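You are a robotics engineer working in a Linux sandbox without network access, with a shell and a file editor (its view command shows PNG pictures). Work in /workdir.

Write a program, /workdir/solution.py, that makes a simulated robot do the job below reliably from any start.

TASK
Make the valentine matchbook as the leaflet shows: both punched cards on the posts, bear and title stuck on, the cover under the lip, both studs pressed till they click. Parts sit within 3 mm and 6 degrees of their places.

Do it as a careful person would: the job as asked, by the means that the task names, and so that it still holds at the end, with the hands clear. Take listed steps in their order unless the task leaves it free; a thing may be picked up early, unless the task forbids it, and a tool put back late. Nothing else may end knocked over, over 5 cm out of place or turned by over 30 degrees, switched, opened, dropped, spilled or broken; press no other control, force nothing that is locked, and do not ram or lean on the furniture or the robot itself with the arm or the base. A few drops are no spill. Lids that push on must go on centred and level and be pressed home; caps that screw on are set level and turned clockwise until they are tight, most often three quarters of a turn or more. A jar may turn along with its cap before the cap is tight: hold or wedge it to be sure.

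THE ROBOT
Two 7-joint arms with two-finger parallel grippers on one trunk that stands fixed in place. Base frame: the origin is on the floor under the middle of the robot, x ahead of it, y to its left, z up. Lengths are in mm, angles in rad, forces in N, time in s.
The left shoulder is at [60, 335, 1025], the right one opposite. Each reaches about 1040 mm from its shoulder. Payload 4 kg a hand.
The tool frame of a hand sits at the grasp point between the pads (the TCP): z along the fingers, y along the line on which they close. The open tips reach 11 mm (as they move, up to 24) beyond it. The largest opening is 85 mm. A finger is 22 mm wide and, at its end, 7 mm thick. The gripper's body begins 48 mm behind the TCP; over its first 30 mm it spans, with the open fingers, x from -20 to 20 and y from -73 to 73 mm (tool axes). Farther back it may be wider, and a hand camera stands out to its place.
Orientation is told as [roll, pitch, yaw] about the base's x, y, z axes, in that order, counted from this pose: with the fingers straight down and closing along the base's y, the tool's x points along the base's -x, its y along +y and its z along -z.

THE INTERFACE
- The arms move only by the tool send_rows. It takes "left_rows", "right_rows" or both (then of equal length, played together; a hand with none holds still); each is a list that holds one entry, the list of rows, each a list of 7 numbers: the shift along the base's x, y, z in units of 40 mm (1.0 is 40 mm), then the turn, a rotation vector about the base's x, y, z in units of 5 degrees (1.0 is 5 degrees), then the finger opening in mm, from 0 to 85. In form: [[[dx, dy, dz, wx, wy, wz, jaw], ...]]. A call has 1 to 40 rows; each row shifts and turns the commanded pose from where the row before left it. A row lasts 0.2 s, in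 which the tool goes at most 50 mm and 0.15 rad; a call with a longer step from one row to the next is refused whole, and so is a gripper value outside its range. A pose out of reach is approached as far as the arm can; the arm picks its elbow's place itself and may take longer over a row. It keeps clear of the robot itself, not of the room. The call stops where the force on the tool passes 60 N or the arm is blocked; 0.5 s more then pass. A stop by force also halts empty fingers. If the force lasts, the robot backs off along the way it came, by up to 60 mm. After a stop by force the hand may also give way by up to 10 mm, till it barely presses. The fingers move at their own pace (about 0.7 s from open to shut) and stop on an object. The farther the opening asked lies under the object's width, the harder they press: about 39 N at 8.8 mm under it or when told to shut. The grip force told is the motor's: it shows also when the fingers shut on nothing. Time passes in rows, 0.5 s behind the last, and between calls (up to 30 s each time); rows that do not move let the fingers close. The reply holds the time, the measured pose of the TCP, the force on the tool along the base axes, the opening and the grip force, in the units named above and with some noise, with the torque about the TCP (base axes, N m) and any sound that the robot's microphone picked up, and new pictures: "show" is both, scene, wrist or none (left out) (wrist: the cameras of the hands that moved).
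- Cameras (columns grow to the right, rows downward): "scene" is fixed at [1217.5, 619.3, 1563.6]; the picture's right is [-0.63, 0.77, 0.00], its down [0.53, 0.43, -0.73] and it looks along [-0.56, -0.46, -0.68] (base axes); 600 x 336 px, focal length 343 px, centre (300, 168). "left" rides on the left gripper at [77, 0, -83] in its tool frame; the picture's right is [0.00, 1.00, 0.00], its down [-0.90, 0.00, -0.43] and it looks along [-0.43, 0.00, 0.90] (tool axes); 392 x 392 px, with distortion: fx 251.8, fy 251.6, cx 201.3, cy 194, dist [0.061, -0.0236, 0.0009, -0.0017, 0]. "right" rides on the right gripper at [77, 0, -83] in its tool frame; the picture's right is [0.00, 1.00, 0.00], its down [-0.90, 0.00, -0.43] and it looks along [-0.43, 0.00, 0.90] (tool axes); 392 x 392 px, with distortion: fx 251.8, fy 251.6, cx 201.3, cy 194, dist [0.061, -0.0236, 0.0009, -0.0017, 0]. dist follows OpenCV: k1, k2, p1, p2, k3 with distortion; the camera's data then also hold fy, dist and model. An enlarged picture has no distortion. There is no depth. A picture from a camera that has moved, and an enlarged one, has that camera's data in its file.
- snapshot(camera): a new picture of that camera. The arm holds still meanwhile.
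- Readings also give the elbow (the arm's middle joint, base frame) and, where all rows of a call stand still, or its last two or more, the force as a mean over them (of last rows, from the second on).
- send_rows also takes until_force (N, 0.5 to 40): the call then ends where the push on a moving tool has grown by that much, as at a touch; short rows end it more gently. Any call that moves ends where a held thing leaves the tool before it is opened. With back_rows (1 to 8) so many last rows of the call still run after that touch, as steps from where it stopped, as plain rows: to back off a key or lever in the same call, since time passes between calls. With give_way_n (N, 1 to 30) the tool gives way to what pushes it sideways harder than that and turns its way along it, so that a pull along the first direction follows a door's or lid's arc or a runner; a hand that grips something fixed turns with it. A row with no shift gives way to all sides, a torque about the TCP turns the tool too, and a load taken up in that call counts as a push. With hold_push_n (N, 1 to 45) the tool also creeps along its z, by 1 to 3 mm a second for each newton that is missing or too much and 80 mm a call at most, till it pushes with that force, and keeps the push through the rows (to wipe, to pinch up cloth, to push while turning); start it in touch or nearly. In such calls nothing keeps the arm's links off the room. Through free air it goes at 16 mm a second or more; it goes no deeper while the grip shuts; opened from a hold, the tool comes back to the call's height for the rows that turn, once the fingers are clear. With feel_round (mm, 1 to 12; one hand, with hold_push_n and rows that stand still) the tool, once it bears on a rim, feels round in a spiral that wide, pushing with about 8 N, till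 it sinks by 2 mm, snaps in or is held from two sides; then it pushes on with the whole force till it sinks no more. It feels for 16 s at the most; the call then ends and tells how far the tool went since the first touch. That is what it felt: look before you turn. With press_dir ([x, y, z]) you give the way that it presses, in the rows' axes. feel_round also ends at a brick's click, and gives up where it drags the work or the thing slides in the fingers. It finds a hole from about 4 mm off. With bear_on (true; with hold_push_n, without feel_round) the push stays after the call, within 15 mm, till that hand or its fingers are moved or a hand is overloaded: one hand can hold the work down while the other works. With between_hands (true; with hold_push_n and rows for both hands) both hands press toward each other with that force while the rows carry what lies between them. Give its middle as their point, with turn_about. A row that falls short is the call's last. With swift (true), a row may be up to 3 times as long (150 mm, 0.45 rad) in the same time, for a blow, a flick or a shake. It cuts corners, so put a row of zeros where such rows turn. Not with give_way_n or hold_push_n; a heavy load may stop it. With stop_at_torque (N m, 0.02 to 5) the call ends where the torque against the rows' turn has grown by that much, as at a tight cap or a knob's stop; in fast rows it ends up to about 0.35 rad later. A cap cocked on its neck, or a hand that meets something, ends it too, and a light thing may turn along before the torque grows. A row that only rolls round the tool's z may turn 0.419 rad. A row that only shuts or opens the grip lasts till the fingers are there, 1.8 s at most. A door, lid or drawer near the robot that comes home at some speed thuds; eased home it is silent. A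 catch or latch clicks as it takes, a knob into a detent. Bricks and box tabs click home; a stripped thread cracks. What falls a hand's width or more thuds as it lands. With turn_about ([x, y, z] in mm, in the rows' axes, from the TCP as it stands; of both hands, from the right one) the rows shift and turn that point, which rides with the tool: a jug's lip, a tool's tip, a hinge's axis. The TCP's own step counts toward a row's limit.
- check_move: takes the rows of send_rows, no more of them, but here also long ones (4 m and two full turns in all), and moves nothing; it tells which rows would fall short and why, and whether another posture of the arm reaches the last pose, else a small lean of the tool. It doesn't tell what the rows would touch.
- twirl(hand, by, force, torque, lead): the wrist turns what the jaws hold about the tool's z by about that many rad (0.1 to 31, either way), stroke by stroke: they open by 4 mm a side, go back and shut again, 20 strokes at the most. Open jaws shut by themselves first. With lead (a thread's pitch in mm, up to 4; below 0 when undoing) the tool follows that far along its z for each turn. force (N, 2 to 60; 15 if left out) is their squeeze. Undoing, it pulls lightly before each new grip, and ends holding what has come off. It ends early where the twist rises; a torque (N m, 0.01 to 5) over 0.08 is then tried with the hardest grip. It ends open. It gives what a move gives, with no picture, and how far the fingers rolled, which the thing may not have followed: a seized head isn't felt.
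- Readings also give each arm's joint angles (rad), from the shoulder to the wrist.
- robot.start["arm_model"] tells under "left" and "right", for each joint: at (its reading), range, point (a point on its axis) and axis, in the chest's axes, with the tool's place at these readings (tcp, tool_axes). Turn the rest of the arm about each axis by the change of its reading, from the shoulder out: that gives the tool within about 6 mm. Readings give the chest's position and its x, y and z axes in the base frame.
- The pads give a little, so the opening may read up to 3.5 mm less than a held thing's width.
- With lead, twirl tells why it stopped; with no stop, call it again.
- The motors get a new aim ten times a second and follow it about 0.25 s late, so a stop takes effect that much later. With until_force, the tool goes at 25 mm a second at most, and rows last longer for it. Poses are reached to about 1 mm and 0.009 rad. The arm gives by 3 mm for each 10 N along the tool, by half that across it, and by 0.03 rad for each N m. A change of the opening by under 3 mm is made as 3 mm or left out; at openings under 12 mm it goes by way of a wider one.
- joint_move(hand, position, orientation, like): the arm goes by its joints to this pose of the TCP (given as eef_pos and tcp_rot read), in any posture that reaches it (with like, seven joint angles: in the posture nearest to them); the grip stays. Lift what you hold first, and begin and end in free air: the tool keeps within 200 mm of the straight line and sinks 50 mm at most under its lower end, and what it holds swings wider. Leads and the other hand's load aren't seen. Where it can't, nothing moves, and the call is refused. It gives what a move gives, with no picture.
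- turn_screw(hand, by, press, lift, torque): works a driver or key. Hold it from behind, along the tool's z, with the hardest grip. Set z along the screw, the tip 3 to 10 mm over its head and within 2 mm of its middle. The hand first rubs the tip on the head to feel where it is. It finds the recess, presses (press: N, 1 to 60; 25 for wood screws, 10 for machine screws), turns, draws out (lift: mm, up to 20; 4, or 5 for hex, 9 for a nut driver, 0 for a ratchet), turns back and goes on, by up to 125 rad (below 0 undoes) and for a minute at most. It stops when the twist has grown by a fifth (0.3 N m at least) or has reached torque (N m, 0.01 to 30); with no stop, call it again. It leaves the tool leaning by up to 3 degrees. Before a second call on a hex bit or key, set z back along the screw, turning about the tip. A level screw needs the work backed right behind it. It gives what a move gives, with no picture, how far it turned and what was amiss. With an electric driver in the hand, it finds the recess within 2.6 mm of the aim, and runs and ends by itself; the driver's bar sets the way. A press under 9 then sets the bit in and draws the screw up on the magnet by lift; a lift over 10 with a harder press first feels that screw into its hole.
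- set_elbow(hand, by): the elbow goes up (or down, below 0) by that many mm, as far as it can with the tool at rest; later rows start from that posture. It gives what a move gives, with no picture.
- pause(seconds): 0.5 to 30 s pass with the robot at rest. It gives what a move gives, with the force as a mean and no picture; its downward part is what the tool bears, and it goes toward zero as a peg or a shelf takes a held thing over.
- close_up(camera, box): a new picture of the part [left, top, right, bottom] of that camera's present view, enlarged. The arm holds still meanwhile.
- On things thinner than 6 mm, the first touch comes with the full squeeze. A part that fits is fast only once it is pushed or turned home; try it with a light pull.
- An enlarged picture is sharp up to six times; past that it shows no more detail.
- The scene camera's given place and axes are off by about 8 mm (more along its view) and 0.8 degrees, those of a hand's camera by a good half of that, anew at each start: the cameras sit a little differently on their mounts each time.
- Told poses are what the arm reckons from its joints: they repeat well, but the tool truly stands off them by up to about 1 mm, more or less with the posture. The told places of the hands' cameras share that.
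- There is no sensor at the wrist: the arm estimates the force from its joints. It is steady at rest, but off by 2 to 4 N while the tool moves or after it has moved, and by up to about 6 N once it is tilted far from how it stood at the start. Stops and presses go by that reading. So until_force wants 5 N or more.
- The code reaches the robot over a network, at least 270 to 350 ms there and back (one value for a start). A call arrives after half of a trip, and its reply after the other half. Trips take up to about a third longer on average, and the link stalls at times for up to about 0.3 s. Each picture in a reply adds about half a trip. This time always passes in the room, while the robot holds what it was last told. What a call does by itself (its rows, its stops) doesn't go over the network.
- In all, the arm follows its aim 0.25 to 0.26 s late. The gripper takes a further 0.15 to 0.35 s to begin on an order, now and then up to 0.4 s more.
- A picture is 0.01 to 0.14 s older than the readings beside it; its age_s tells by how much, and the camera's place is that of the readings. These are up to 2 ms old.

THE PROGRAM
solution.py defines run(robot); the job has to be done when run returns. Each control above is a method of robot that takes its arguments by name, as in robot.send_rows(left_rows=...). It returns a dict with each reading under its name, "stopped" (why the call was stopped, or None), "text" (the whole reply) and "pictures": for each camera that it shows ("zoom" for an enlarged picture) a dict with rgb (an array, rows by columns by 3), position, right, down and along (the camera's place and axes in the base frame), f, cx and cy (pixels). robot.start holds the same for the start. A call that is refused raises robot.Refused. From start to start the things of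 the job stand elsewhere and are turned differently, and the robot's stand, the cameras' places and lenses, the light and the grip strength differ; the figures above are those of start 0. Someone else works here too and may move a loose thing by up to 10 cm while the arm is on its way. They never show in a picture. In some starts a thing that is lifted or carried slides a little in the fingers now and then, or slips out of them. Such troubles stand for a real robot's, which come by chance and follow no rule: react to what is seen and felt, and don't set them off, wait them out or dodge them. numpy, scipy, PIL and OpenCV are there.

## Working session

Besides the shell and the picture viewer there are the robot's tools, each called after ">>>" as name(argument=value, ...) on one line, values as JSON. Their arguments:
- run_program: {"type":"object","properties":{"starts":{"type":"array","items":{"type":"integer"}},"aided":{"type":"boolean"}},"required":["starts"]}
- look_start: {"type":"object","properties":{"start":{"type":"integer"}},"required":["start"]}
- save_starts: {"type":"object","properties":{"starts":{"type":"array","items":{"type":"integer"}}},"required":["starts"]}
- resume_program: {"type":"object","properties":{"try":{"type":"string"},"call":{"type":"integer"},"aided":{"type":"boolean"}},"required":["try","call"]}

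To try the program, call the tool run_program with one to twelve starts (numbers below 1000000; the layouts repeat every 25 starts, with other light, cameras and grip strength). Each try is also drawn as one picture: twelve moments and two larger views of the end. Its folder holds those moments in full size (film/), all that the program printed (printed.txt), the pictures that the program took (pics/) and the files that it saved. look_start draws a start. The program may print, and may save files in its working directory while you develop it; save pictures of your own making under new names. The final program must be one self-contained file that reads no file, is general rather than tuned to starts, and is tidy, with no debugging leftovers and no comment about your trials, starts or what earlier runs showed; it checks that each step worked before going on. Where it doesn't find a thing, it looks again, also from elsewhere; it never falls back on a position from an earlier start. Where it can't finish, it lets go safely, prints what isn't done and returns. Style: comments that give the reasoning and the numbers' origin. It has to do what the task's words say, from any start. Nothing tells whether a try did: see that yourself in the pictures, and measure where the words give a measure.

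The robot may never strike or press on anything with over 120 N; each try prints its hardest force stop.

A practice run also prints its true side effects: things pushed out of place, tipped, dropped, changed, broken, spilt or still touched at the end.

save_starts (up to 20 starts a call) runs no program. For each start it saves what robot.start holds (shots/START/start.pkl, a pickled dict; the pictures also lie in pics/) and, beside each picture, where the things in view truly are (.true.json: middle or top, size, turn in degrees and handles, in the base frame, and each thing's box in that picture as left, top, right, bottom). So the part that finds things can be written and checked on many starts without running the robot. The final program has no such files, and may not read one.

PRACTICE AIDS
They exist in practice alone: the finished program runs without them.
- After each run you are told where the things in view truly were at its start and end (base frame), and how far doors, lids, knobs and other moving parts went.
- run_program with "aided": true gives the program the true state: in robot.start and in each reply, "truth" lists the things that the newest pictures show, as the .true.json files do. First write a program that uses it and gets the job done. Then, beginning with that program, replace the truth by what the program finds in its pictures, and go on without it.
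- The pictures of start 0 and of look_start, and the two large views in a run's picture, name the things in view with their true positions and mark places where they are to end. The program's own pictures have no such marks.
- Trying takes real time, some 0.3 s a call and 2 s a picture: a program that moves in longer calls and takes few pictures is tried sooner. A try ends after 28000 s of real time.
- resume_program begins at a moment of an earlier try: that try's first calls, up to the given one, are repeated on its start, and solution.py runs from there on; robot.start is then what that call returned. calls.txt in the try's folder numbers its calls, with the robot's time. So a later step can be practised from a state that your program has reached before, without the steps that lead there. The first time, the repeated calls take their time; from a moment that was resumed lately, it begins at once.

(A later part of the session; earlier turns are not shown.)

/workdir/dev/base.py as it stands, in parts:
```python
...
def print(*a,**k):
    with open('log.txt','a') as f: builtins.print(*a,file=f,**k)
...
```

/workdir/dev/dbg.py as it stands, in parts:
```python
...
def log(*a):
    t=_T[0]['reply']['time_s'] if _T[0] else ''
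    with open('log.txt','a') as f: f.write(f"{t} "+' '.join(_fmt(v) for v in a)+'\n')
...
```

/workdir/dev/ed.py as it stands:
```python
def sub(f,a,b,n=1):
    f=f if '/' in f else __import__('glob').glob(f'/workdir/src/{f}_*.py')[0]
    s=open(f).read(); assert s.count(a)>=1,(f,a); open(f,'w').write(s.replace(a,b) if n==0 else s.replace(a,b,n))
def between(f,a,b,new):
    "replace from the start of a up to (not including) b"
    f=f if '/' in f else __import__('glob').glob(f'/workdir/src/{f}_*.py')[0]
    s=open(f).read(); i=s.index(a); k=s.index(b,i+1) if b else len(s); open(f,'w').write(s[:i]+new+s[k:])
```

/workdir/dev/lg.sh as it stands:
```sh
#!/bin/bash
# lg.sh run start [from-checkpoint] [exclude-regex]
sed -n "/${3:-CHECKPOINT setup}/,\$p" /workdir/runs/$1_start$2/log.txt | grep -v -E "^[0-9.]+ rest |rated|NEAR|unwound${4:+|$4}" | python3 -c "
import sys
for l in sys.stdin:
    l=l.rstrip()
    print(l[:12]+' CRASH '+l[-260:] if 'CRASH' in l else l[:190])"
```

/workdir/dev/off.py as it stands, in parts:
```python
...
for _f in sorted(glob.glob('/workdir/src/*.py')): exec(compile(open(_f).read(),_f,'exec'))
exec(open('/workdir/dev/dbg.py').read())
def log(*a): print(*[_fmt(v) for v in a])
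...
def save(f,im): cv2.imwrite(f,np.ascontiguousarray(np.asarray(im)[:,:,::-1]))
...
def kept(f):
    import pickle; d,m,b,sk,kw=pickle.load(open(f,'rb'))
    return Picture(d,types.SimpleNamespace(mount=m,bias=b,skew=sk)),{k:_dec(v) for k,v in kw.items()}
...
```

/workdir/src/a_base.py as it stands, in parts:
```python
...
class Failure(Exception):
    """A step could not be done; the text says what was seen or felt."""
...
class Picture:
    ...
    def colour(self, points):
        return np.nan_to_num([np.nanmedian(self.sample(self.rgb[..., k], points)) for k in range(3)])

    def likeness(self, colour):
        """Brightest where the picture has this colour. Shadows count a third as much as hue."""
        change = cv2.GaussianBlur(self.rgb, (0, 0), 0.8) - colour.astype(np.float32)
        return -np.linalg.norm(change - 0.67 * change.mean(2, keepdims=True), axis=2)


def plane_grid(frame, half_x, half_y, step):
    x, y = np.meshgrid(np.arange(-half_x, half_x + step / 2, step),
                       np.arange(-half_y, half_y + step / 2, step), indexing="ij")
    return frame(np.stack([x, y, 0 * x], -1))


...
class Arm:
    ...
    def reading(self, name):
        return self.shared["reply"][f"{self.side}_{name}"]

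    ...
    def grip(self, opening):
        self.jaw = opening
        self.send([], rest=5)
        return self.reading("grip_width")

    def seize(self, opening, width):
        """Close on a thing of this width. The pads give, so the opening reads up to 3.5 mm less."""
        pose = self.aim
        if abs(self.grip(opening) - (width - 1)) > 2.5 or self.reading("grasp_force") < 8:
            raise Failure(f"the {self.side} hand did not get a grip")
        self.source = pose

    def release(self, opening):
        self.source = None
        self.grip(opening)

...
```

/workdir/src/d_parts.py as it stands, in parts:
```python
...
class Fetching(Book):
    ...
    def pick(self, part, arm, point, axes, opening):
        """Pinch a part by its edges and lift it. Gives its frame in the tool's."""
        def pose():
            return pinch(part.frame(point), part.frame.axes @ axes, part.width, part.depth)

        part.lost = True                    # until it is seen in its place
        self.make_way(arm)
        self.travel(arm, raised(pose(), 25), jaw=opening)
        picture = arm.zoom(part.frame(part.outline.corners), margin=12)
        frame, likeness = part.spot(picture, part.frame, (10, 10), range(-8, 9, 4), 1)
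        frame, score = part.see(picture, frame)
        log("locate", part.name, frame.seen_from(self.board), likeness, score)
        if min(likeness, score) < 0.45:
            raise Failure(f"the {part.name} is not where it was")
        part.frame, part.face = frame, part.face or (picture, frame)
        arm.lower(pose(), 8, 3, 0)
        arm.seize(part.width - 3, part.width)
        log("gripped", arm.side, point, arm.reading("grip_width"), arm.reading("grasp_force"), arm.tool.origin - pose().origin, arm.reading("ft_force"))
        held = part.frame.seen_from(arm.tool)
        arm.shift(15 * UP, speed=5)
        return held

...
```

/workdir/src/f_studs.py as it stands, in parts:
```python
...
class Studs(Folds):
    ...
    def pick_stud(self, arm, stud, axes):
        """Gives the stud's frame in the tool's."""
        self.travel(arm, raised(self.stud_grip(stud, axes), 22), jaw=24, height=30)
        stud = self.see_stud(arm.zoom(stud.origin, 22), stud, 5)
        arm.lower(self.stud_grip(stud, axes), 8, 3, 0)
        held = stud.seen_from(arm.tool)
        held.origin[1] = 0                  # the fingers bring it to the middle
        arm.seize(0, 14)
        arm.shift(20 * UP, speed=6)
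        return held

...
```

>>> run_program(starts=[3,7,10,13], aided=true)

```text
start 3: the program ran to its end; ended at 1214 s after 620 calls; force stops 0; side effects: none; picture: runs/044_start3/film.png
truly, at the start (base frame, mm): blue punched card middle [725.0, 205.0, 771.0], turned 178.0 degrees; pink punched card middle [725.0, -225.0, 771.0], turned -178.0 degrees; padded bear sticker middle [630.0, 188.0, 771.0], turned 180.0 degrees; padded title sticker middle [630.0, -245.0, 771.0], turned 180.0 degrees; red press stud middle [618.0, 60.0, 766.0], turned -164.0 degrees; red press stud middle [748.0, -58.0, 766.0], turned 66.0 degrees; matchbook wrap front cover middle [690.0, -83.0, 768.0], turned to -0.0 degrees (shut 90.0, open 0.0); matchbook wrap spine middle [690.0, -36.0, 768.0], turned to -0.0 degrees (shut 90.0, open 0.0); grey project board middle [685.0, -10.0, 760.0], turned -90.0 degrees; matchbook wrap middle [690.0, 20.0, 768.0], turned 180.0 degrees; matchbook wrap foot fold middle [690.0, 76.0, 768.0], turned to 0.0 degrees (shut 90.0, open 0.0); matchbook wrap lip middle [690.0, 91.0, 768.0], turned to 0.0 degrees (shut 90.0, open 0.0); matchbook leaflet middle [710.0, 557.0, 883.0], turned -90.0 degrees; floral card scrap middle [886.0, -154.0, 756.0], turned -92.0 degrees
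truly, at the end (base frame, mm): blue punched card middle [689.0, 21.0, 770.0], turned 180.0 degrees; pink punched card middle [681.0, -85.0, 770.0], turned -178.0 degrees; padded bear sticker middle [677.0, 48.0, 775.0], turned 173.0 degrees; padded title sticker middle [630.0, -245.0, 771.0], turned 180.0 degrees; red press stud middle [618.0, 60.0, 766.0], turned -164.0 degrees; red press stud middle [748.0, -58.0, 766.0], turned 66.0 degrees; matchbook leaflet middle [710.0, 557.0, 883.0], turned -90.0 degrees
truly, parts that move: matchbook wrap front cover turns from 90 (shut) to 0 (open) degrees: -0 at the start, -0.2 to 0.1 on the way, 0 at the end; matchbook wrap spine turns from 90 (shut) to 0 (open) degrees: -0 at the start, -0.2 to 0.2 on the way, 0.1 at the end; matchbook wrap foot fold turns from 90 (shut) to 0 (open) degrees: 0 at the start, -0.9 to 0.3 on the way, -0.8 at the end; matchbook wrap lip turns from 90 (shut) to 0 (open) degrees: 0 at the start, -1.3 to 0 on the way, -1.2 at the end
trouble: forced drop blue 0.28
trouble: forced drop blue 0.26
trouble: the left hand did not get a grip
trouble: the left hand did not get a grip
trouble: forced drop blue 0.58
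trouble: forced drop blue 0.72
trouble: forced drop pink 0.18
trouble: forced drop pink 0.40
trouble: forced drop pink 0.62
trouble: the pink card is nowhere to be seen
trouble: the pink card is nowhere to be seen
trouble: the pink card is nowhere to be seen
trouble: the pink card is nowhere to be seen
trouble: forced drop bear 0.35
trouble: forced drop bear 0.48
trouble: forced drop bear 0.42
trouble: forced drop bear 0.82
trouble: the bear is nowhere to be seen
trouble: the bear is nowhere to be seen
trouble: the bear is nowhere to be seen

start 7: the program ran to its end; ended at 918 s after 514 calls; force stops 0; side effects: none; picture: runs/044_start7/film.png
truly, at the start (base frame, mm): blue punched card middle [725.0, 105.0, 771.0], turned 178.0 degrees; pink punched card middle [725.0, -325.0, 771.0], turned -178.0 degrees; padded bear sticker middle [630.0, 89.0, 771.0], turned -180.0 degrees; padded title sticker middle [630.0, -345.0, 771.0], turned -180.0 degrees; red press stud middle [568.0, 30.0, 758.0], turned -79.0 degrees; red press stud middle [609.0, -179.0, 766.0], turned -145.0 degrees; matchbook wrap front cover middle [690.0, -183.0, 768.0], turned to -0.0 degrees (shut 90.0, open 0.0); matchbook wrap spine middle [690.0, -135.0, 768.0], turned to -0.0 degrees (shut 90.0, open 0.0); grey project board middle [685.0, -110.0, 760.0], turned -90.0 degrees; matchbook wrap middle [690.0, -80.0, 768.0], turned -180.0 degrees; matchbook leaflet middle [668.0, 439.0, 883.0], turned -91.0 degrees; matchbook wrap foot fold middle [690.0, -24.0, 768.0], turned to 0.0 degrees (shut 90.0, open 0.0); matchbook wrap lip middle [690.0, -9.0, 768.0], turned to 0.0 degrees (shut 90.0, open 0.0)
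truly, at the end (base frame, mm): blue punched card middle [691.0, -80.0, 770.0], turned -180.0 degrees; pink punched card middle [700.0, -194.0, 770.0], turned -180.0 degrees; padded bear sticker middle [651.0, -62.0, 767.0], turned 180.0 degrees; padded title sticker middle [630.0, -345.0, 771.0], turned 180.0 degrees; red press stud middle [568.0, 30.0, 758.0], turned -79.0 degrees; matchbook leaflet middle [668.0, 439.0, 883.0], turned -91.0 degrees
truly, parts that move: matchbook wrap front cover turns from 90 (shut) to 0 (open) degrees: -0 at the start, -0.2 to 0.6 on the way, -0 at the end; matchbook wrap spine turns from 90 (shut) to 0 (open) degrees: -0 at the start, -0.8 to 0.1 on the way, 0 at the end; matchbook wrap foot fold turns from 90 (shut) to 0 (open) degrees: 0 at the start, -0.1 to 0.2 on the way, 0.2 at the end; matchbook wrap lip turns from 90 (shut) to 0 (open) degrees: 0 at the start, 0 to 0 on the way, 0 at the end
trouble: forced drop blue 0.34
trouble: forced drop blue 0.46
trouble: forced drop blue 0.62
trouble: forced drop blue 0.93
trouble: forced drop pink 0.34
trouble: forced drop pink 0.30
trouble: forced drop pink 0.42
trouble: the pink card is nowhere to be seen
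trouble: the pink card is nowhere to be seen
trouble: the pink card is nowhere to be seen
trouble: the pink card is nowhere to be seen
trouble: forced drop bear 0.31
trouble: forced drop bear 0.28
trouble: forced drop bear 0.66
trouble: the bear is nowhere to be seen
trouble: the bear is nowhere to be seen
trouble: the bear is nowhere to be seen
trouble: the bear is nowhere to be seen

start 10: the program ran to its end; ended at 1121 s after 607 calls; force stops 0; side effects: none; picture: runs/044_start10/film.png
truly, at the start (base frame, mm): blue punched card middle [675.0, 155.0, 771.0], turned 178.0 degrees; pink punched card middle [675.0, -275.0, 771.0], turned -178.0 degrees; padded bear sticker middle [580.0, 138.0, 771.0], turned 180.0 degrees; padded title sticker middle [580.0, -295.0, 771.0], turned 180.0 degrees; red press stud middle [543.0, 54.0, 766.0], turned -96.0 degrees; red press stud middle [613.0, 99.0, 766.0], turned 103.0 degrees; matchbook leaflet middle [643.0, 484.0, 883.0], turned -95.0 degrees; matchbook wrap front cover middle [640.0, -133.0, 768.0], turned to -0.0 degrees (shut 90.0, open 0.0); matchbook wrap spine middle [640.0, -86.0, 768.0], turned to -0.0 degrees (shut 90.0, open 0.0); matchbook wrap middle [640.0, -30.0, 768.0], turned 180.0 degrees; grey project board middle [635.0, -60.0, 760.0], turned -90.0 degrees; matchbook wrap foot fold middle [640.0, 26.0, 768.0], turned to 0.0 degrees (shut 90.0, open 0.0); matchbook wrap lip middle [640.0, 41.0, 768.0], turned to 0.0 degrees (shut 90.0, open 0.0); floral card scrap middle [836.0, -204.0, 756.0], turned -92.0 degrees; cream library card middle [832.0, 415.0, 750.0], turned -93.0 degrees; pink library card middle [835.0, 335.0, 750.0], turned -86.0 degrees
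truly, at the end (base frame, mm): blue punched card middle [637.0, 5.0, 776.0], turned 179.0 degrees; pink punched card middle [643.0, -104.0, 770.0], turned 179.0 degrees; padded bear sticker middle [565.0, 95.0, 759.0], turned -58.0 degrees; padded title sticker middle [580.0, -295.0, 771.0], turned 180.0 degrees; red press stud middle [543.0, 54.0, 766.0], turned -96.0 degrees; red press stud middle [613.0, 99.0, 766.0], turned 103.0 degrees; matchbook leaflet middle [643.0, 484.0, 883.0], turned -95.0 degrees
truly, parts that move: matchbook wrap front cover turns from 90 (shut) to 0 (open) degrees: -0 at the start, -0.2 to -0 on the way, -0.1 at the end; matchbook wrap spine turns from 90 (shut) to 0 (open) degrees: -0 at the start, -0 to 0.2 on the way, 0.1 at the end; matchbook wrap foot fold turns from 90 (shut) to 0 (open) degrees: 0 at the start, -0.4 to 1.7 on the way, 1 at the end; matchbook wrap lip turns from 90 (shut) to 0 (open) degrees: 0 at the start, -5.2 to 0 on the way, -0.7 at the end
trouble: forced drop blue 0.38
trouble: forced drop blue 0.28
trouble: forced drop blue 0.43
trouble: the left hand did not get a grip
trouble: forced drop blue 0.63
trouble: the wrap is no longer where it was
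trouble: the blue card does not go onto the posts
trouble: forced drop pink 0.27
trouble: forced drop pink 0.27
trouble: forced drop pink 0.69
trouble: the pink card is nowhere to be seen
trouble: the pink card is nowhere to be seen
trouble: the pink card is nowhere to be seen
trouble: the pink card is nowhere to be seen
trouble: forced drop bear 0.18
trouble: the bear is nowhere to be seen
trouble: the bear is nowhere to be seen
trouble: the bear is nowhere to be seen
trouble: the bear is nowhere to be seen
trouble: the bear is nowhere to be seen
trouble: the bear is nowhere to be seen

start 13: the program ran to its end; ended at 1113 s after 630 calls; force stops 0; side effects: mb card blue on the floor; mb bear is still touched; picture: runs/044_start13/film.png
truly, at the start (base frame, mm): blue punched card middle [675.0, 155.0, 771.0], turned 178.0 degrees; pink punched card middle [675.0, -275.0, 771.0], turned -178.0 degrees; padded bear sticker middle [580.0, 138.0, 771.0], turned 180.0 degrees; padded title sticker middle [580.0, -295.0, 771.0], turned 180.0 degrees; red press stud middle [558.0, 25.0, 766.0], turned 20.0 degrees; red press stud middle [575.0, -80.0, 766.0], turned -115.0 degrees; matchbook wrap front cover middle [640.0, -133.0, 768.0], turned to -0.0 degrees (shut 90.0, open 0.0); matchbook wrap spine middle [640.0, -86.0, 768.0], turned to -0.0 degrees (shut 90.0, open 0.0); matchbook wrap middle [640.0, -30.0, 768.0], turned 180.0 degrees; grey project board middle [635.0, -60.0, 760.0], turned -90.0 degrees; matchbook wrap foot fold middle [640.0, 26.0, 768.0], turned to 0.0 degrees (shut 90.0, open 0.0); matchbook wrap lip middle [640.0, 41.0, 768.0], turned to 0.0 degrees (shut 90.0, open 0.0)
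truly, at the end (base frame, mm): blue punched card middle [392.0, 173.0, 1.0], turned 166.0 degrees; pink punched card middle [655.0, -304.0, 769.0], turned -180.0 degrees; padded bear sticker middle [480.0, -425.0, 1071.0], turned 179.0 degrees; padded title sticker middle [580.0, -295.0, 771.0], turned -180.0 degrees; red press stud middle [557.0, 25.0, 766.0], turned 20.0 degrees; matchbook leaflet middle [649.0, 505.0, 883.0], turned -91.0 degrees
truly, parts that move: matchbook wrap front cover turns from 90 (shut) to 0 (open) degrees: -0 at the start, -0 to -0 on the way, -0 at the end; matchbook wrap spine turns from 90 (shut) to 0 (open) degrees: -0 at the start, -0 to 0.1 on the way, 0.1 at the end; matchbook wrap foot fold turns from 90 (shut) to 0 (open) degrees: 0 at the start, 0 to 0.1 on the way, 0.1 at the end; matchbook wrap lip turns from 90 (shut) to 0 (open) degrees: 0 at the start, 0 to 0 on the way, -0 at the end; heart matchbook cover turns from 0 (shut) to 165 (open) degrees: -0 at the start, -0 to -0 on the way, -0 at the end; cow print matchbook cover turns from 0 (shut) to 165 (open) degrees: 165.2 at the start, 165.2 to 165.2 on the way, 165.2 at the end
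trouble: the left hand did not get a grip
trouble: something slipped out of the left hand
trouble: the blue card is not where it was
trouble: the blue card is not where it was
trouble: the right hand did not get a grip
trouble: the blue card is nowhere to be seen
trouble: the blue card is nowhere to be seen
trouble: the pink card is not where it was
trouble: the pink card is nowhere to be seen
trouble: the pink card is nowhere to be seen
trouble: the pink card is nowhere to be seen
trouble: the pink card is nowhere to be seen
trouble: the pink card is nowhere to be seen
trouble: the pink card is nowhere to be seen
trouble: the right hand did not get a grip
trouble: the right hand did not get a grip
trouble: the bear is nowhere to be seen
trouble: the right hand did not get a grip
trouble: the right hand did not get a grip
trouble: the right hand did not get a grip
trouble: the right hand did not get a grip
```

```bash
cd /workdir; dev/lg.sh 044 13 'wrap coarse' 'view|book|socket' | cut -c1-210 | head -50
```

```text
13.8 wrap coarse <[636.35, -30.28, 769.0] y-0.23 t0.0> 0.92 0.97
34.2 mount [-3.43, 5.26, -3.31, 0.15, 0.3, 0.11] <[639.78, -30.6, 768.89] y-0.27 t0.0> rms 0.15
46.3 felt <[639.78, -30.6, 768.89] y-0.27 t0.0> 768.73 [-1.8, 0.9, 7.7]
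47.7 mount [-3.43, 5.22, -3.16, 0.15, 0.3, 0.11] <[639.8, -30.58, 768.73] y-0.27 t0.0> rms 0.15
74.4 mount [0.22, 4.51, -1.84, 0.42, -0.25, 0.03] <[638.98, -30.68, 767.24] y-0.14 t0.0> rms 0.14
86.0 felt <[638.98, -30.68, 767.24] y-0.14 t0.0> 768.52 [-1.8, -0.9, 6.1]
87.5 mount [0.19, 4.86, -3.08, 0.41, -0.25, 0.04] <[638.74, -30.6, 768.52] y-0.14 t0.0> rms 0.14
93.4 CHECKPOINT setup
102.2 card <[-0.24, 0.41, 0.13] y-1.89 t0.2> [0.01, 0.17, -1.89] 1.00
102.2 locate blue card <[34.76, 185.41, 2.33] y-1.89 t0.2> 0.81 1.00
113.9 TROUBLE the left hand did not get a grip
113.9    TRUE bear sticker:[580, 138, 771] y180.0 t0 | blue card:[675, 155, 771] y178.0 t1 | pink card:[675, -275, 771] y-178.0 t0 | title sticker:[580, -295, 771] y180.0 t0
124.1    REPLY left heard: thud, thud / stopped in row 34 (left hand): the held thing left the tool; the commanded pose is now the measured one q [-35.0, 34.0, -73.0, 85.0, 32.0, 85.0, 62.0]
124.1 TROUBLE something slipped out of the left hand
124.1    TRUE bear sticker:[580, 138, 771] y180.0 t0 | blue card:[392, 173, 1] y166.0 t180 | pink card:[675, -275, 771] y-178.0 t0 | title sticker:[580, -295, 771] y180.0 t0
130.1    TRUE wrap foot fold:0.1 | wrap front cover:-0.0 | wrap lip:0.0 | wrap spine:0.1 | wrap:[640, -30, 768] y-180.0 t0
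140.9 spotted blue card 100 <[88.5, 76.0, -2.0] y-180.00 t0.0> 0.58
144.5 card <[2.24, -0.73, -0.43] y-0.08 t0.8> [-0.09, -0.79, -0.08] 0.39
144.5 card <[-2.54, -0.35, 0.01] y0.53 t0.1> [-0.05, -0.01, 0.53] 0.27
144.5 card <[-2.38, 0.81, -0.45] y0.00 t1.2> [0.46, 1.11, -0.0] 0.34
144.5 card <[2.48, 0.41, 0.08] y0.57 t0.2> [0.11, -0.11, 0.57] 0.29
144.5 found blue card <[93.23, 88.73, -10.17] y179.92 t15.7> [-0.06, -15.74, -0.01] 0.39
144.5    TRUE
148.2 spotted blue card 0 <[90.0, -27.0, -2.0] y-180.00 t0.0> 0.58
151.8 card <[2.69, -0.82, -0.3] y-0.26 t0.8> [0.21, -0.78, -0.26] 0.34
151.8 card <[0.79, -1.49, -0.12] y0.19 t0.3> [0.27, -0.02, 0.19] 0.28
151.8 card <[-2.26, -0.38, -0.84] y0.16 t2.1> [0.75, 1.99, 0.14] 0.43
151.8 card <[2.44, -2.37, -0.01] y0.57 t0.0> [-0.02, -0.02, 0.57] 0.28
151.8 found blue card <[93.6, -15.38, -10.56] y0.16 t16.0> [0.79, 16.02, -0.11] 0.43
151.8    TRUE
156.1 spotted blue card 200 <[88.5, 168.5, -2.0] y-180.00 t0.0> 0.49
160.1 spotted blue card -100 <[7.5, -100.0, -2.0] y-180.00 t0.0> 0.62
163.3 card <[-0.01, -1.03, 0.05] y0.24 t0.2> [-0.01, 0.15, 0.24] 0.42
163.3 card <[0.12, 0.86, -0.04] y0.32 t0.2> [-0.04, -0.22, 0.32] 0.41
163.3 found blue card <[6.51, -98.97, 1.25] y-179.76 t0.2> [-0.01, 0.15, 0.0] 0.42
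163.3    TRUE
166.8 spotted blue card -200 <[-111.0, -168.5, -2.0] y-180.00 t0.0> 0.58
170.1 card <[-1.9, -0.71, -0.31] y-4.74 t0.5> [0.47, -0.2, -4.74] 0.29
170.1 card <[1.29, -0.17, 0.47] y1.94 t0.3> [0.32, -0.04, 1.94] 0.23
170.1 found blue card <[-114.07, -179.79, -12.04] y175.18 t10.5> [-0.42, 10.54, 0.04] 0.29
170.1    TRUE
173.9 spotted blue card -300 <[37.5, -244.5, -2.0] y-175.00 t0.0> 0.67
177.3 card <[0.68, 3.53, -0.7] y5.19 t0.0> [-0.03, 0.03, 5.19] 0.81
177.3 card <[-0.65, -3.57, -0.47] y5.20 t0.2> [-0.02, 0.22, 5.2] 1.00
177.3 found blue card <[36.4, -245.04, 2.93] y2.20 t0.2> [-0.01, 0.22, 0.0] 1.00
177.3    TRUE
202.3 slid <[32.51, -267.71, 2.93] y2.20 t0.2> [0.0, 4.8, 6.1]
213.0 spotted blue card -100 <[90.0, -145.0, -2.0] y-180.00 t0.0> 0.58
216.5 card <[1.17, 2.88, -0.08] y-1.20 t0.4> [-0.18, -0.4, -1.2] 0.31
216.5 card <[0.8, 1.89, 0.66] y-1.06 t0.3> [-0.16, 0.3, -1.05] 0.35
```

View /workdir/runs/044_start13/film.png

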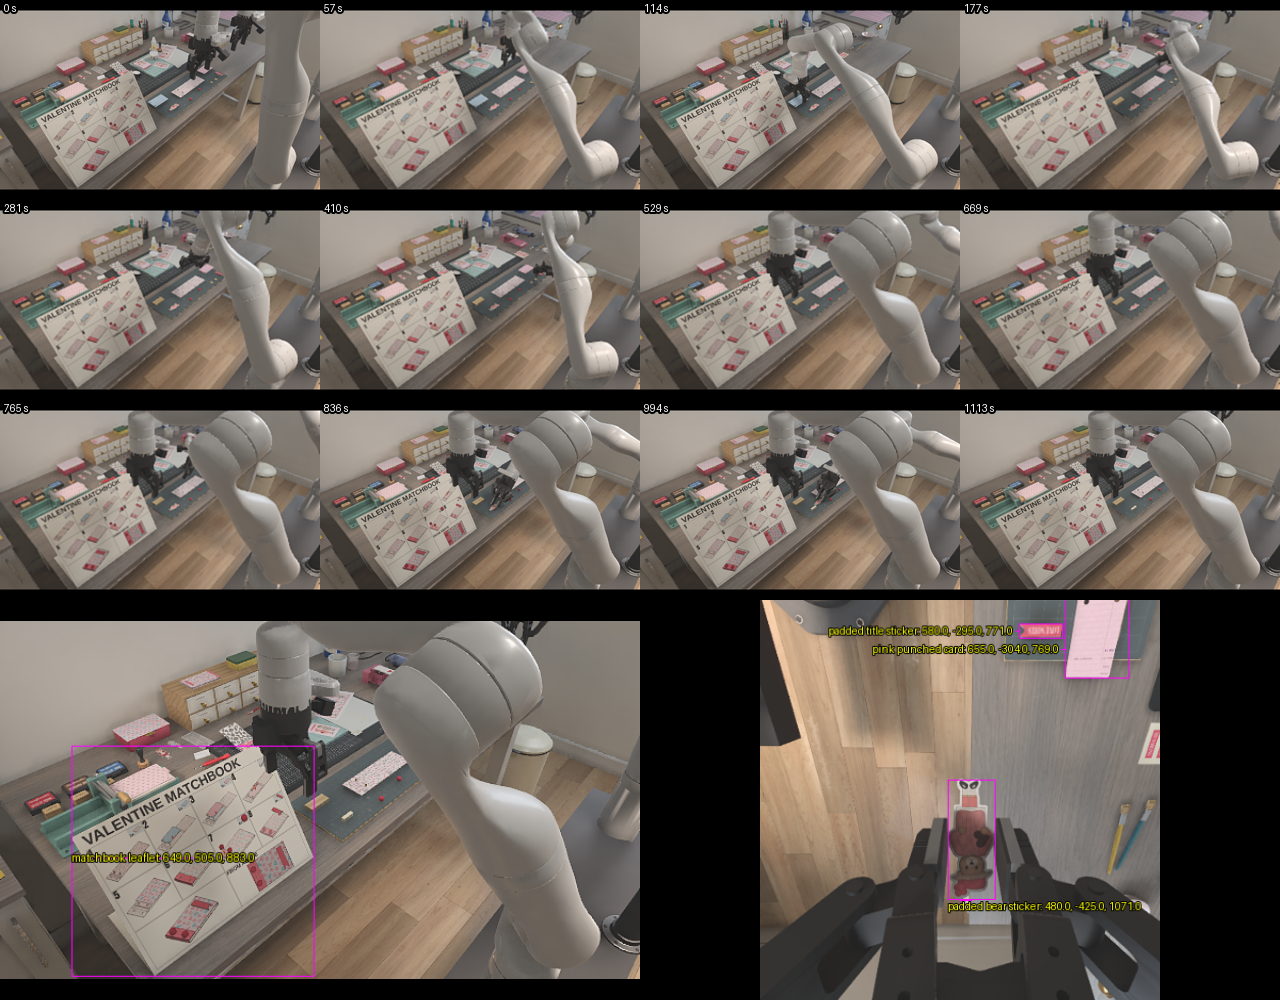

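```bash
cd /workdir; for s in 3 7 10; do echo == $s; dev/lg.sh 044 $s 'CHECKPOINT setup' ' book|socket| card <|print|wrap|above|holes|bear sticker.*blue' | grep -E 'TROUBLE|found|TRUE [a-z]|gripped|slid|CHECK' | awk '!seen[substr($0,index($0," "),34)]++' | cut -c1-150 | head -44; done
```

```text
== 3
95.8 CHECKPOINT setup
111.8 gripped left [0.0, -10.0, 0.0] 58.00 17.30 [0.62, 0.69, 0.44] [0.6, 0.3, 1.0]
115.6 TROUBLE forced drop blue 0.28
144.7    TRUE blue card:[720, 180, 771] y178.0 t0
161.4 TROUBLE forced drop blue 0.26
190.2    TRUE blue card:[713, 152, 767] y177.0 t10
203.3 TROUBLE the left hand did not get a grip
275.9    TRUE blue card:[714, 153, 767] y176.0 t10
292.9 TROUBLE forced drop blue 0.58
323.1    TRUE blue card:[699, 85, 773] y177.0 t11
340.4 TROUBLE forced drop blue 0.72
369.1    TRUE blue card:[691, 42, 775] y179.0 t6
402.2 CHECKPOINT blue
422.1 gripped right [0.0, -10.0, 0.0] 58.00 16.90 [0.05, 0.08, 0.39] [0.4, -1.3, 1.9]
425.9 TROUBLE forced drop pink 0.18
438.3    TRUE pink card:[726, -218, 771] y-179.0 t0
461.6 TROUBLE forced drop pink 0.40
474.1    TRUE pink card:[714, -134, 768] y-179.0 t12
497.4 TROUBLE forced drop pink 0.62
509.4    TRUE pink card:[702, -48, 770] y-180.0 t1
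545.5 slid <[-15.63, -115.66, 1.63] y0.21 t1.7> [2.2, -0.4, 5.5]
568.8    TRUE pink card:[680, -85, 770] y-178.0 t0
601.3 TROUBLE the pink card is nowhere to be seen
755.3 CHECKPOINT pink
770.9 gripped right [0.0, -8.0, 0.0] 24.40 17.90 [-0.23, -0.54, 0.65] [0.6, -2.1, 2.9]
774.9 TROUBLE forced drop bear 0.35
792.7 found bear <[-143.54, 151.34, -16.6] y90.25 t0.0> [0.0, 0.0, -0.0] 0.46
792.7    TRUE bear sticker:[645, 154, 759] y172.0 t0
804.4 found bear <[-141.9, 65.36, -13.25] y90.21 t7.2> [-7.16, 0.57, 0.04] 0.46
819.2 found bear <[-45.17, 134.52, -8.6] y-8.00 t0.0> [0.0, 0.0, 0.0] 0.90
839.0 TROUBLE forced drop bear 0.48
856.0 found bear <[-32.0, 94.01, -0.84] y-5.73 t14.0> [-14.04, -0.18, -0.02] 0.91
856.0    TRUE bear sticker:[658, 113, 767] y174.0 t14
876.8 TROUBLE forced drop bear 0.42
894.8 found bear <[-142.44, 64.23, -13.29] y90.21 t7.2> [-7.16, 0.57, 0.04] 0.46
894.8    TRUE bear sticker:[668, 85, 773] y175.0 t12
910.2 found bear <[-21.98, 65.93, 5.13] y-4.34 t10.5> [-10.33, -1.75, -0.16] 0.91
929.7 TROUBLE forced drop bear 0.82
947.0    TRUE bear sticker:[677, 48, 775] y173.0 t10
962.3 found bear <[-142.53, 149.72, -13.31] y90.21 t7.2> [-7.16, 0.57, 0.04] 0.47
978.5 found bear <[-38.42, -25.56, 1.87] y-79.14 t9.3> [9.12, -1.79, 0.14] 0.52
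992.8 found bear <[-142.36, 236.46, -16.6] y103.00 t0.0> [0.0, 0.0, 0.0] 0.48
1005.6 found bear <[24.0, -153.5, 3.62] y39.87 t22.0> [21.52, 4.54, -0.86] 0.52
1019.0 found bear <[-63.53, -327.36, -16.6] y89.00 t0.0> [0.0, 0.0, -0.0] 0.49
== 7
98.1 CHECKPOINT setup
111.1 gripped right [0.0, -10.0, 0.0] 58.00 17.00 [-0.03, 0.21, 1.09] [2.6, -2.2, 0.2]
115.3 TROUBLE forced drop blue 0.34
128.6    TRUE blue card:[717, 68, 770] y178.0 t13
145.9 TROUBLE forced drop blue 0.46
158.9    TRUE blue card:[710, 29, 770] y179.0 t1
176.1 TROUBLE forced drop blue 0.62
189.3    TRUE blue card:[698, -34, 776] y-180.0 t10
202.5 gripped right [0.0, -33.0, 0.0] 58.00 17.40 [-0.01, 0.03, 0.37] [0.2, -0.4, 3.8]
206.7 TROUBLE forced drop blue 0.93
219.8    TRUE blue card:[692, -70, 774] y-180.0 t5
232.8 gripped right [0.0, 5.0, 0.0] 58.00 17.30 [0.13, -0.46, 0.01] [0.3, -1.1, 0.3]
253.6 CHECKPOINT blue
269.8 TROUBLE forced drop pink 0.34
283.1    TRUE pink card:[712, -240, 767] y-179.0 t10
300.6 TROUBLE forced drop pink 0.30
313.9    TRUE pink card:[709, -208, 770] y-180.0 t0
331.3 TROUBLE forced drop pink 0.42
344.7    TRUE pink card:[704, -180, 770] y-180.0 t0
387.5 slid <[6.7, -121.15, 0.89] y0.26 t0.7> [0.8, -3.1, 6.1]
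413.6    TRUE pink card:[700, -195, 770] y-180.0 t0
452.7 TROUBLE the pink card is nowhere to be seen
624.0 CHECKPOINT pink
639.8 gripped right [0.0, -8.0, 0.0] 24.80 18.30 [-0.54, 0.18, 0.16] [0.9, -3.9, 3.4]
644.1 TROUBLE forced drop bear 0.31
662.5 found bear <[-29.87, 138.45, -8.6] y-16.00 t0.0> [0.0, 0.0, 0.0] 0.29
662.5    TRUE bear sticker:[619, -40, 759] y172.0 t0
674.1 found bear <[-71.38, 39.66, -8.6] y-7.25 t0.0> [0.0, 0.0, -0.0] 0.90
694.6 TROUBLE forced drop bear 0.28
712.8 found bear <[-70.44, 39.61, -8.6] y-7.00 t0.0> [0.0, 0.0, 0.0] 0.95
733.9 TROUBLE forced drop bear 0.66
776.2 TROUBLE the bear is nowhere to be seen
908.4 CHECKPOINT bear
== 10
109.1 CHECKPOINT setup
125.7 gripped left [0.0, -10.0, 0.0] 58.00 18.10 [0.35, -0.12, 0.27] [-0.2, 1.4, 0.4]
129.8 TROUBLE forced drop blue 0.38
158.2    TRUE blue card:[667, 113, 769] y177.0 t12
177.8 gripped right [0.0, -10.0, 0.0] 58.00 18.70 [-0.18, -0.27, 0.33] [1.2, -0.9, 1.3]
181.7 TROUBLE forced drop blue 0.28
200.5    TRUE blue card:[663, 96, 770] y177.0 t1
217.9 TROUBLE forced drop blue 0.43
246.3    TRUE blue card:[653, 44, 771] y177.0 t11
259.6 TROUBLE the left hand did not get a grip
288.2    TRUE blue card:[642, 44, 771] y177.0 t11
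305.8 TROUBLE forced drop blue 0.63
334.0    TRUE blue card:[637, 7, 776] y179.0 t8
418.0    TRUE blue card:[637, 6, 776] y179.0 t8
541.0 TROUBLE the blue card does not go onto the posts
555.6 CHECKPOINT blue
573.7 TROUBLE forced drop pink 0.27
586.5    TRUE pink card:[667, -232, 768] y-179.0 t12
622.5    TRUE pink card:[660, -200, 770] y180.0 t1
639.6 TROUBLE forced drop pink 0.69
652.3    TRUE pink card:[643, -104, 770] y179.0 t0
690.9 TROUBLE the pink card is nowhere to be seen
843.5 CHECKPOINT pink
858.1 gripped right [0.0, -8.0, 0.0] 24.80 17.50 [0.15, 0.15, 0.6] [-2.1, -2.8, 0.6]
862.0 TROUBLE forced drop bear 0.18
879.8 found bear <[-46.41, 163.71, -2.29] y24.31 t33.8> [13.21, 31.12, -3.7] 0.28
879.8    TRUE bear sticker:[565, 95, 759] y-58.0 t180
909.3 TROUBLE the bear is nowhere to be seen
1112.2 CHECKPOINT bear
```

```bash
cd /workdir; grep -n -E ' (10[2-9]|11[0-4])\.[0-9] s' runs/044_start13/calls.txt | cut -d: -f2; cat src/*.py dev/dbg.py > solution.py; cat >> solution.py <<'E'
def job(robot):
    print(robot.start['left_grip_width'],robot.start['left_grasp_force'])
    for k in range(3):
        r=robot.send_rows(left_rows=[[[0,0,0,0,0,0,55]]*3]); print(r['left_grip_width'],r['left_grasp_force'])
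    for jaw in (52,49):
        r=robot.send_rows(left_rows=[[[0,0,0,0,0,0,jaw]]*6]); print(jaw,r['left_grip_width'],r['left_grasp_force'])
E
dev/lg.sh 044 10 '334.0' 'spotted' | cut -c1-170 | head -32
```

```text
38 102.2 s send_rows
39 102.6 s close_up
40 104.3 s send_rows
41 105.9 s send_rows
42 107.3 s send_rows
43 113.9 s send_rows
44 114.3 s snapshot
334.0 card <[0.81, 2.4, -1.27] y2.23 t3.9> [-3.94, 0.22, 2.24] 0.69
334.0 card <[0.9, 3.47, -0.17] y2.65 t0.7> [-0.22, 0.65, 2.65] 0.81
334.0 card <[-1.36, -1.44, 0.22] y2.55 t0.5> [0.31, -0.35, 2.55] 0.47
334.0 card <[-0.78, -3.14, 0.19] y2.87 t4.8> [4.81, 0.48, 2.85] 0.77
334.0 card <[1.23, 1.33, 0.49] y2.66 t0.6> [-0.4, 0.48, 2.67] 0.48
334.0 card <[-0.83, -3.53, 0.09] y2.69 t0.4> [0.06, -0.43, 2.69] 0.81
334.0 found blue card <[-3.14, 37.65, 7.39] y178.59 t7.8> [-7.81, 0.15, 0.01] 0.81
334.0    TRUE blue card:[637, 7, 776] y179.0 t8
347.5 card <[-0.21, -0.23, -0.33] y0.24 t0.2> [-0.01, -0.22, 0.24] 0.80
347.5 locate blue card <[-2.93, 37.91, 7.1] y178.86 t7.8> 0.81 0.80
355.1 gripped right [0.0, -10.0, 0.0] 58.00 18.60 [-0.19, -0.07, 0.32] [-0.2, -1.0, 1.2]
363.2 card <[0.33, 0.7, 0.3] y-0.44 t0.7> [0.7, 0.03, -0.44] 0.63
367.2 book <[-6.14, -1.49, 0.26] y0.52 t0.0> 26
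367.2 socket [17.3, 43.3, 6.6] 0.78
367.2 socket [-18.2, 43.5, 6.6] 0.90
367.2 card <[-0.04, 0.41, -0.01] y0.07 t0.1> [0.03, -0.07, 0.07] 0.45
373.0 above [-0.02, 42.93, 8.46]
375.0 card <[-0.01, -0.07, -0.01] y0.02 t1.8> [1.81, -0.09, 0.02] 0.45
375.0 holes [0.57, 43.33, 7.61]
378.8 card <[-0.38, -0.75, 0.41] y-0.04 t1.2> [1.24, 0.12, -0.04] 0.63
383.1 book <[-5.4, -1.07, 0.73] y1.41 t0.0> 21
383.1 TROUBLE the wrap is no longer where it was
383.1    TRUE bear sticker:[580, 138, 771] y180.0 t0 | blue card:[633, -43, 782] y0.0 t4 | pink card:[675, -275, 771] y-178.0 t0 | title sticker:[580, -295, 771] y180.0 t
404.6 book coarse <[-8.59, -1.11, 0.0] y0.52 t0.0> 0.88
404.6 book <[-7.87, -1.69, 0.15] y-0.14 t0.0> 129
404.6    TRUE wrap foot fold:0.7 | wrap front cover:-0.0 | wrap lip:-0.7 | wrap spine:0.1 | wrap:[632, -32, 768] y180.0 t0
418.0 card <[0.75, 2.64, -1.31] y0.17 t3.9> [-3.9, 0.05, 0.18] 0.68
418.0 card <[0.92, 3.7, -0.05] y0.67 t0.7> [0.02, 0.73, 0.67] 0.81
418.0 card <[-0.83, -3.49, 0.18] y0.73 t5.1> [5.09, 0.04, 0.73] 0.81
418.0 card <[-0.82, -0.8, 0.41] y0.76 t0.5> [-0.52, 0.11, 0.76] 0.54
418.0 found blue card <[-2.55, 36.37, 7.37] y178.60 t7.7> [-7.67, 0.36, 0.02] 0.81
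418.0    TRUE blue card:[637, 6, 776] y179.0 t8Exception ignored on flushing sys.stdout:
BrokenPipeError: [Errno 32] Broken pipe
```

>>> resume_program(try="044_start13", call=43)

```text
start 13: the program ran to its end; ended at 123 s after 5 calls; force stops 0; side effects: mb card blue is still touched; picture: runs/045_start13/film.png
truly, at the start (base frame, mm): blue punched card middle [675.0, 155.0, 771.0], turned 178.0 degrees; pink punched card middle [675.0, -275.0, 771.0], turned -178.0 degrees; padded bear sticker middle [580.0, 138.0, 771.0], turned 180.0 degrees; padded title sticker middle [580.0, -295.0, 771.0], turned 180.0 degrees; red press stud middle [558.0, 25.0, 766.0], turned 20.0 degrees; red press stud middle [575.0, -80.0, 766.0], turned -115.0 degrees; matchbook wrap front cover middle [640.0, -133.0, 768.0], turned to -0.0 degrees (shut 90.0, open 0.0); matchbook wrap spine middle [640.0, -86.0, 768.0], turned to -0.0 degrees (shut 90.0, open 0.0); matchbook wrap middle [640.0, -30.0, 768.0], turned 180.0 degrees; grey project board middle [635.0, -60.0, 760.0], turned -90.0 degrees; matchbook wrap foot fold middle [640.0, 26.0, 768.0], turned to 0.0 degrees (shut 90.0, open 0.0); matchbook wrap lip middle [640.0, 41.0, 768.0], turned to 0.0 degrees (shut 90.0, open 0.0)
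truly, at the end (base frame, mm): blue punched card middle [675.0, 155.0, 771.0], turned 178.0 degrees; pink punched card middle [675.0, -275.0, 771.0], turned -178.0 degrees; padded bear sticker middle [580.0, 138.0, 771.0], turned 180.0 degrees; padded title sticker middle [580.0, -295.0, 771.0], turned 180.0 degrees; red press stud middle [558.0, 25.0, 766.0], turned 20.0 degrees; red press stud middle [575.0, -80.0, 766.0], turned -115.0 degrees; matchbook wrap lip middle [640.0, 41.0, 769.0], turned to -0.0 degrees (shut 90.0, open 0.0); matchbook wrap foot fold middle [640.0, 26.0, 768.0], turned to 0.1 degrees (shut 90.0, open 0.0); matchbook wrap middle [640.0, -30.0, 768.0], turned -180.0 degrees; grey project board middle [635.0, -60.0, 760.0], turned -90.0 degrees; matchbook wrap spine middle [640.0, -86.0, 769.0], turned to 0.1 degrees (shut 90.0, open 0.0); envelope cutout middle [913.0, 135.0, 757.0], turned -90.0 degrees; pink library card middle [835.0, 335.0, 750.0], turned -86.0 degrees; matchbook wrap front cover middle [640.0, -133.0, 769.0], turned to -0.0 degrees (shut 90.0, open 0.0); blank library card middle [955.0, 165.0, 756.0], turned -72.0 degrees; small blue card middle [960.0, 211.0, 755.0], turned -119.0 degrees
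truly, parts that move: matchbook wrap front cover turns from 90 (shut) to 0 (open) degrees: -0 at the start, -0 to -0 on the way, -0 at the end; matchbook wrap spine turns from 90 (shut) to 0 (open) degrees: -0 at the start, -0 to 0.1 on the way, 0.1 at the end; matchbook wrap foot fold turns from 90 (shut) to 0 (open) degrees: 0 at the start, 0 to 0.1 on the way, 0.1 at the end; matchbook wrap lip turns from 90 (shut) to 0 (open) degrees: 0 at the start, 0 to 0 on the way, -0 at the end
58.1 4.5
58.1 4.4
58.1 4.1
58.1 4.6
52 58.1 20.9
49 58.1 20.7
```

```bash
cd /workdir; python3 - <<'E'
import sys; sys.path.insert(0,'/workdir/dev')
from ed import *
between('a','    def seize(self','    def release(','''    def seize(self, width, *openings):
        """Close on a thing of this width, to the first of these openings that gives a firm grip."""
        pose, before = self.aim, self.jaw
        for opening in openings:
            if abs(self.grip(opening) - (width - 1)) < 2.5 and self.reading("grasp_force") > 10:      # the pads give
                self.source = pose
                return
        log("no grip", self.reading("grip_width"), self.reading("grasp_force"))
        self.grip(before)
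        raise Failure(f"the {self.side} hand did not get a grip")

''')
sub('d','arm.seize(part.width - 3, part.width)','arm.seize(part.width, part.width - 3, part.width - 6)      # gently, lest a card buckle')
sub('f','arm.seize(0, 14)','arm.seize(14, 0)')
E
dev/lg.sh 044 7 '^331.3' 'socket|wrap' | cut -c1-150 | sed -n '2,24p'; dev/lg.sh 044 10 '^639.6' 'socket|wrap' | cut -c1-150 | sed -n '4,12p'; ls runs/044_start7/*.pkl | sed -n '14,22p' | xargs -n1 basename | tr '\n' ' '
```

```text
331.3    TRUE bear sticker:[630, 89, 771] y180.0 t0 | blue card:[690, -78, 770] y-180.0 t0 | pink card:[704, -180, 770] y-180.0 t0 | title sticker:[63
336.1 book coarse <[-0.45, 0.36, 0.0] y0.07 t0.0> 0.80
336.1 book <[-0.68, 0.22, 0.43] y0.07 t0.0> 166
341.4 spotted pink card -100 <[15.0, -98.5, -2.0] y-180.00 t0.0> 0.78
344.7 card <[-0.5, -0.2, -0.07] y0.18 t0.3> [-0.3, -0.06, 0.18] 0.48
344.7 card <[0.51, 0.11, -0.08] y0.22 t0.6> [0.56, -0.05, 0.22] 0.59
344.7 found pink card <[14.51, -99.39, 1.12] y0.22 t0.6> [0.56, -0.05, 0.0] 0.59
344.7    TRUE pink card:[704, -180, 770] y-180.0 t0
348.1 spotted pink card 0 <[15.0, -90.0, -2.0] y-180.00 t0.0> 0.62
351.4 card <[-0.5, -0.51, -0.29] y0.26 t0.6> [-0.61, 0.13, 0.26] 0.50
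351.4 card <[0.51, 0.49, -0.31] y0.26 t0.7> [0.66, -0.1, 0.26] 0.62
351.4 found pink card <[14.51, -99.51, 0.89] y0.26 t0.7> [0.66, -0.1, 0.0] 0.62
351.4    TRUE pink card:[704, -180, 770] y-180.0 t0
387.5 slid <[6.7, -121.15, 0.89] y0.26 t0.7> [0.8, -3.1, 6.1]
404.4 book coarse <[-0.67, -1.78, 0.0] y0.07 t0.0> 0.80
404.4 book <[0.76, -1.07, 0.02] y-0.09 t0.0> 153
410.3 spotted pink card -100 <[10.5, -113.5, -2.0] y-180.00 t0.0> 0.80
413.6 card <[-0.07, -0.24, -0.05] y0.14 t0.1> [-0.11, -0.02, 0.14] 0.51
413.6 card <[0.09, 0.22, -0.03] y0.14 t0.1> [0.12, 0.01, 0.14] 0.55
413.6 found pink card <[10.59, -114.28, 1.17] y0.14 t0.1> [0.12, 0.01, -0.0] 0.55
413.6    TRUE pink card:[700, -195, 770] y-180.0 t0
417.2 spotted pink card 0 <[10.5, -90.0, -2.0] y-180.00 t0.0> 0.62
420.7 card <[-0.7, 0.85, 0.17] y-1.73 t0.5> [-0.46, -0.02, -1.73] 0.59
644.2 book <[-8.26, -3.1, 0.12] y-0.65 t0.0> 128
649.1 spotted pink card -100 <[3.0, -73.0, -2.0] y-180.00 t0.0> 0.70
652.3 card <[-0.29, 0.14, -0.05] y-0.83 t0.3> [-0.29, -0.02, -0.83] 0.34
652.3 card <[0.27, -0.18, -0.09] y-0.76 t0.5> [0.48, -0.06, -0.76] 0.46
652.3 found pink card <[3.27, -73.18, 1.11] y-0.76 t0.5> [0.48, -0.06, 0.0] 0.46
652.3    TRUE pink card:[643, -104, 770] y179.0 t0
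655.7 spotted pink card 0 <[3.0, -60.0, -2.0] y-180.00 t0.0> 0.66
659.1 card <[-0.27, 1.06, 0.0] y-0.79 t0.5> [-0.46, -0.09, -0.79] 0.34
659.1 card <[0.27, -1.06, -0.0] y-0.78 t0.5> [0.45, 0.17, -0.78] 0.45
k0344.7_found.pkl k0348.1_tile.pkl k0351.4_found.pkl k0410.3_tile.pkl k0413.6_found.pkl k0417.2_tile.pkl k0420.7_found.pkl k0424.2_tile.pkl k0427.6_found.pkl 
```

```bash
cd /workdir; dev/lg.sh 044 7 '^733.9' 'socket|wrap|print' | cut -c1-150 | sed -n '2,12p'; dev/lg.sh 044 3 '^929.7' 'socket|wrap|print' | cut -c1-150 | sed -n '2,9p'; python3 - <<'E'
exec(open('/workdir/dev/off.py').read())
ims=[]
for f in ['044_start7/k0413.6_found','044_start10/k0652.3_found']:
    p,kw=kept(f'/workdir/runs/{f}.pkl'); fr=kw['frame']
    c=p.colour(plane_grid(fr,20,30,2)); print(c)
    L=p.likeness(c); ims+= [p.rgb.astype(np.uint8), np.dstack([np.clip(255+L*8,0,255)]*3).astype(np.uint8)]
import glob
for d,t in (('044_start7',733.9),('044_start3',929.7)):
    fs=[f for f in sorted(glob.glob(f'/workdir/runs/{d}/k*')) if float(f.split('/k')[-1].split('_')[0])>t]
    for f in fs[:2]: print(f); ims.append(kept(f)[0].rgb.astype(np.uint8))
print([i.shape for i in ims])
ims=[cv2.resize(i,(392,392)) for i in ims]
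save('/tmp/a.png',np.vstack([np.hstack(ims[:4]),np.hstack(ims[4:8])]))
E
```

```text
733.9    TRUE bear sticker:[651, -62, 767] y180.0 t38 | blue card:[691, -80, 770] y-180.0 t0 | pink card:[700, -194, 770] y-180.0 t0 | title sticker:[
739.7 book coarse <[0.92, -1.14, 0.0] y-0.12 t0.0> 0.73
739.7 book <[0.73, -1.04, 0.13] y-0.12 t0.0> 136
743.0 book coarse <[0.73, -1.04, 0.0] y-0.12 t0.0> 0.73
743.0 book <[0.89, -1.03, 0.04] y-0.12 t0.0> 135
748.0 spotted bear 0 <[-46.5, 40.5, -2.0] y-90.00 t0.0> 0.46
753.0 spotted bear 100 <[-114.0, 107.5, -2.0] y90.00 t0.0> 0.47
758.5 spotted bear -100 <[90.0, -34.0, -2.0] y-90.00 t0.0> 0.46
764.6 spotted bear 200 <[-126.0, 243.5, -2.0] y-90.00 t0.0> 0.46
771.2 spotted bear -200 <[91.5, -257.0, -2.0] y-90.00 t0.0> 0.45
776.2 spotted bear -300 <[57.0, -357.0, -2.0] y90.00 t0.0> 0.49
929.7    TRUE bear sticker:[677, 48, 775] y173.0 t10 | blue card:[689, 21, 770] y180.0 t0 | pink card:[681, -85, 770] y-178.0 t0 | title sticker:[630,
934.2 book coarse <[-2.41, -2.75, 0.0] y0.00 t0.0> 0.88
934.2 book <[-0.52, -0.8, 0.29] y0.01 t0.0> 149
937.0 book coarse <[-2.52, -2.8, 0.0] y0.01 t0.0> 0.87
937.0 book <[-0.39, -0.78, 0.26] y0.01 t0.0> 149
941.5 spotted bear 0 <[-126.0, 61.5, -2.0] y-90.00 t0.0> 0.63
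947.0 found bear <[-142.44, 64.23, -13.29] y90.21 t7.2> [-7.16, 0.57, 0.04] 0.46
947.0    TRUE bear sticker:[677, 48, 775] y173.0 t10
[182.58089 155.79843 172.55727]
[190.42532 157.4126  171.5911 ]
/workdir/runs/044_start7/k0748.0_tile.pkl
/workdir/runs/044_start7/k0753.0_tile.pkl
/workdir/runs/044_start3/k0941.5_tile.pkl
/workdir/runs/044_start3/k0947.0_found.pkl
[(392, 392, 3), (392, 392, 3), (392, 392, 3), (392, 392, 3), (392, 392, 3), (392, 392, 3), (392, 392, 3), (392, 392, 3)]
```

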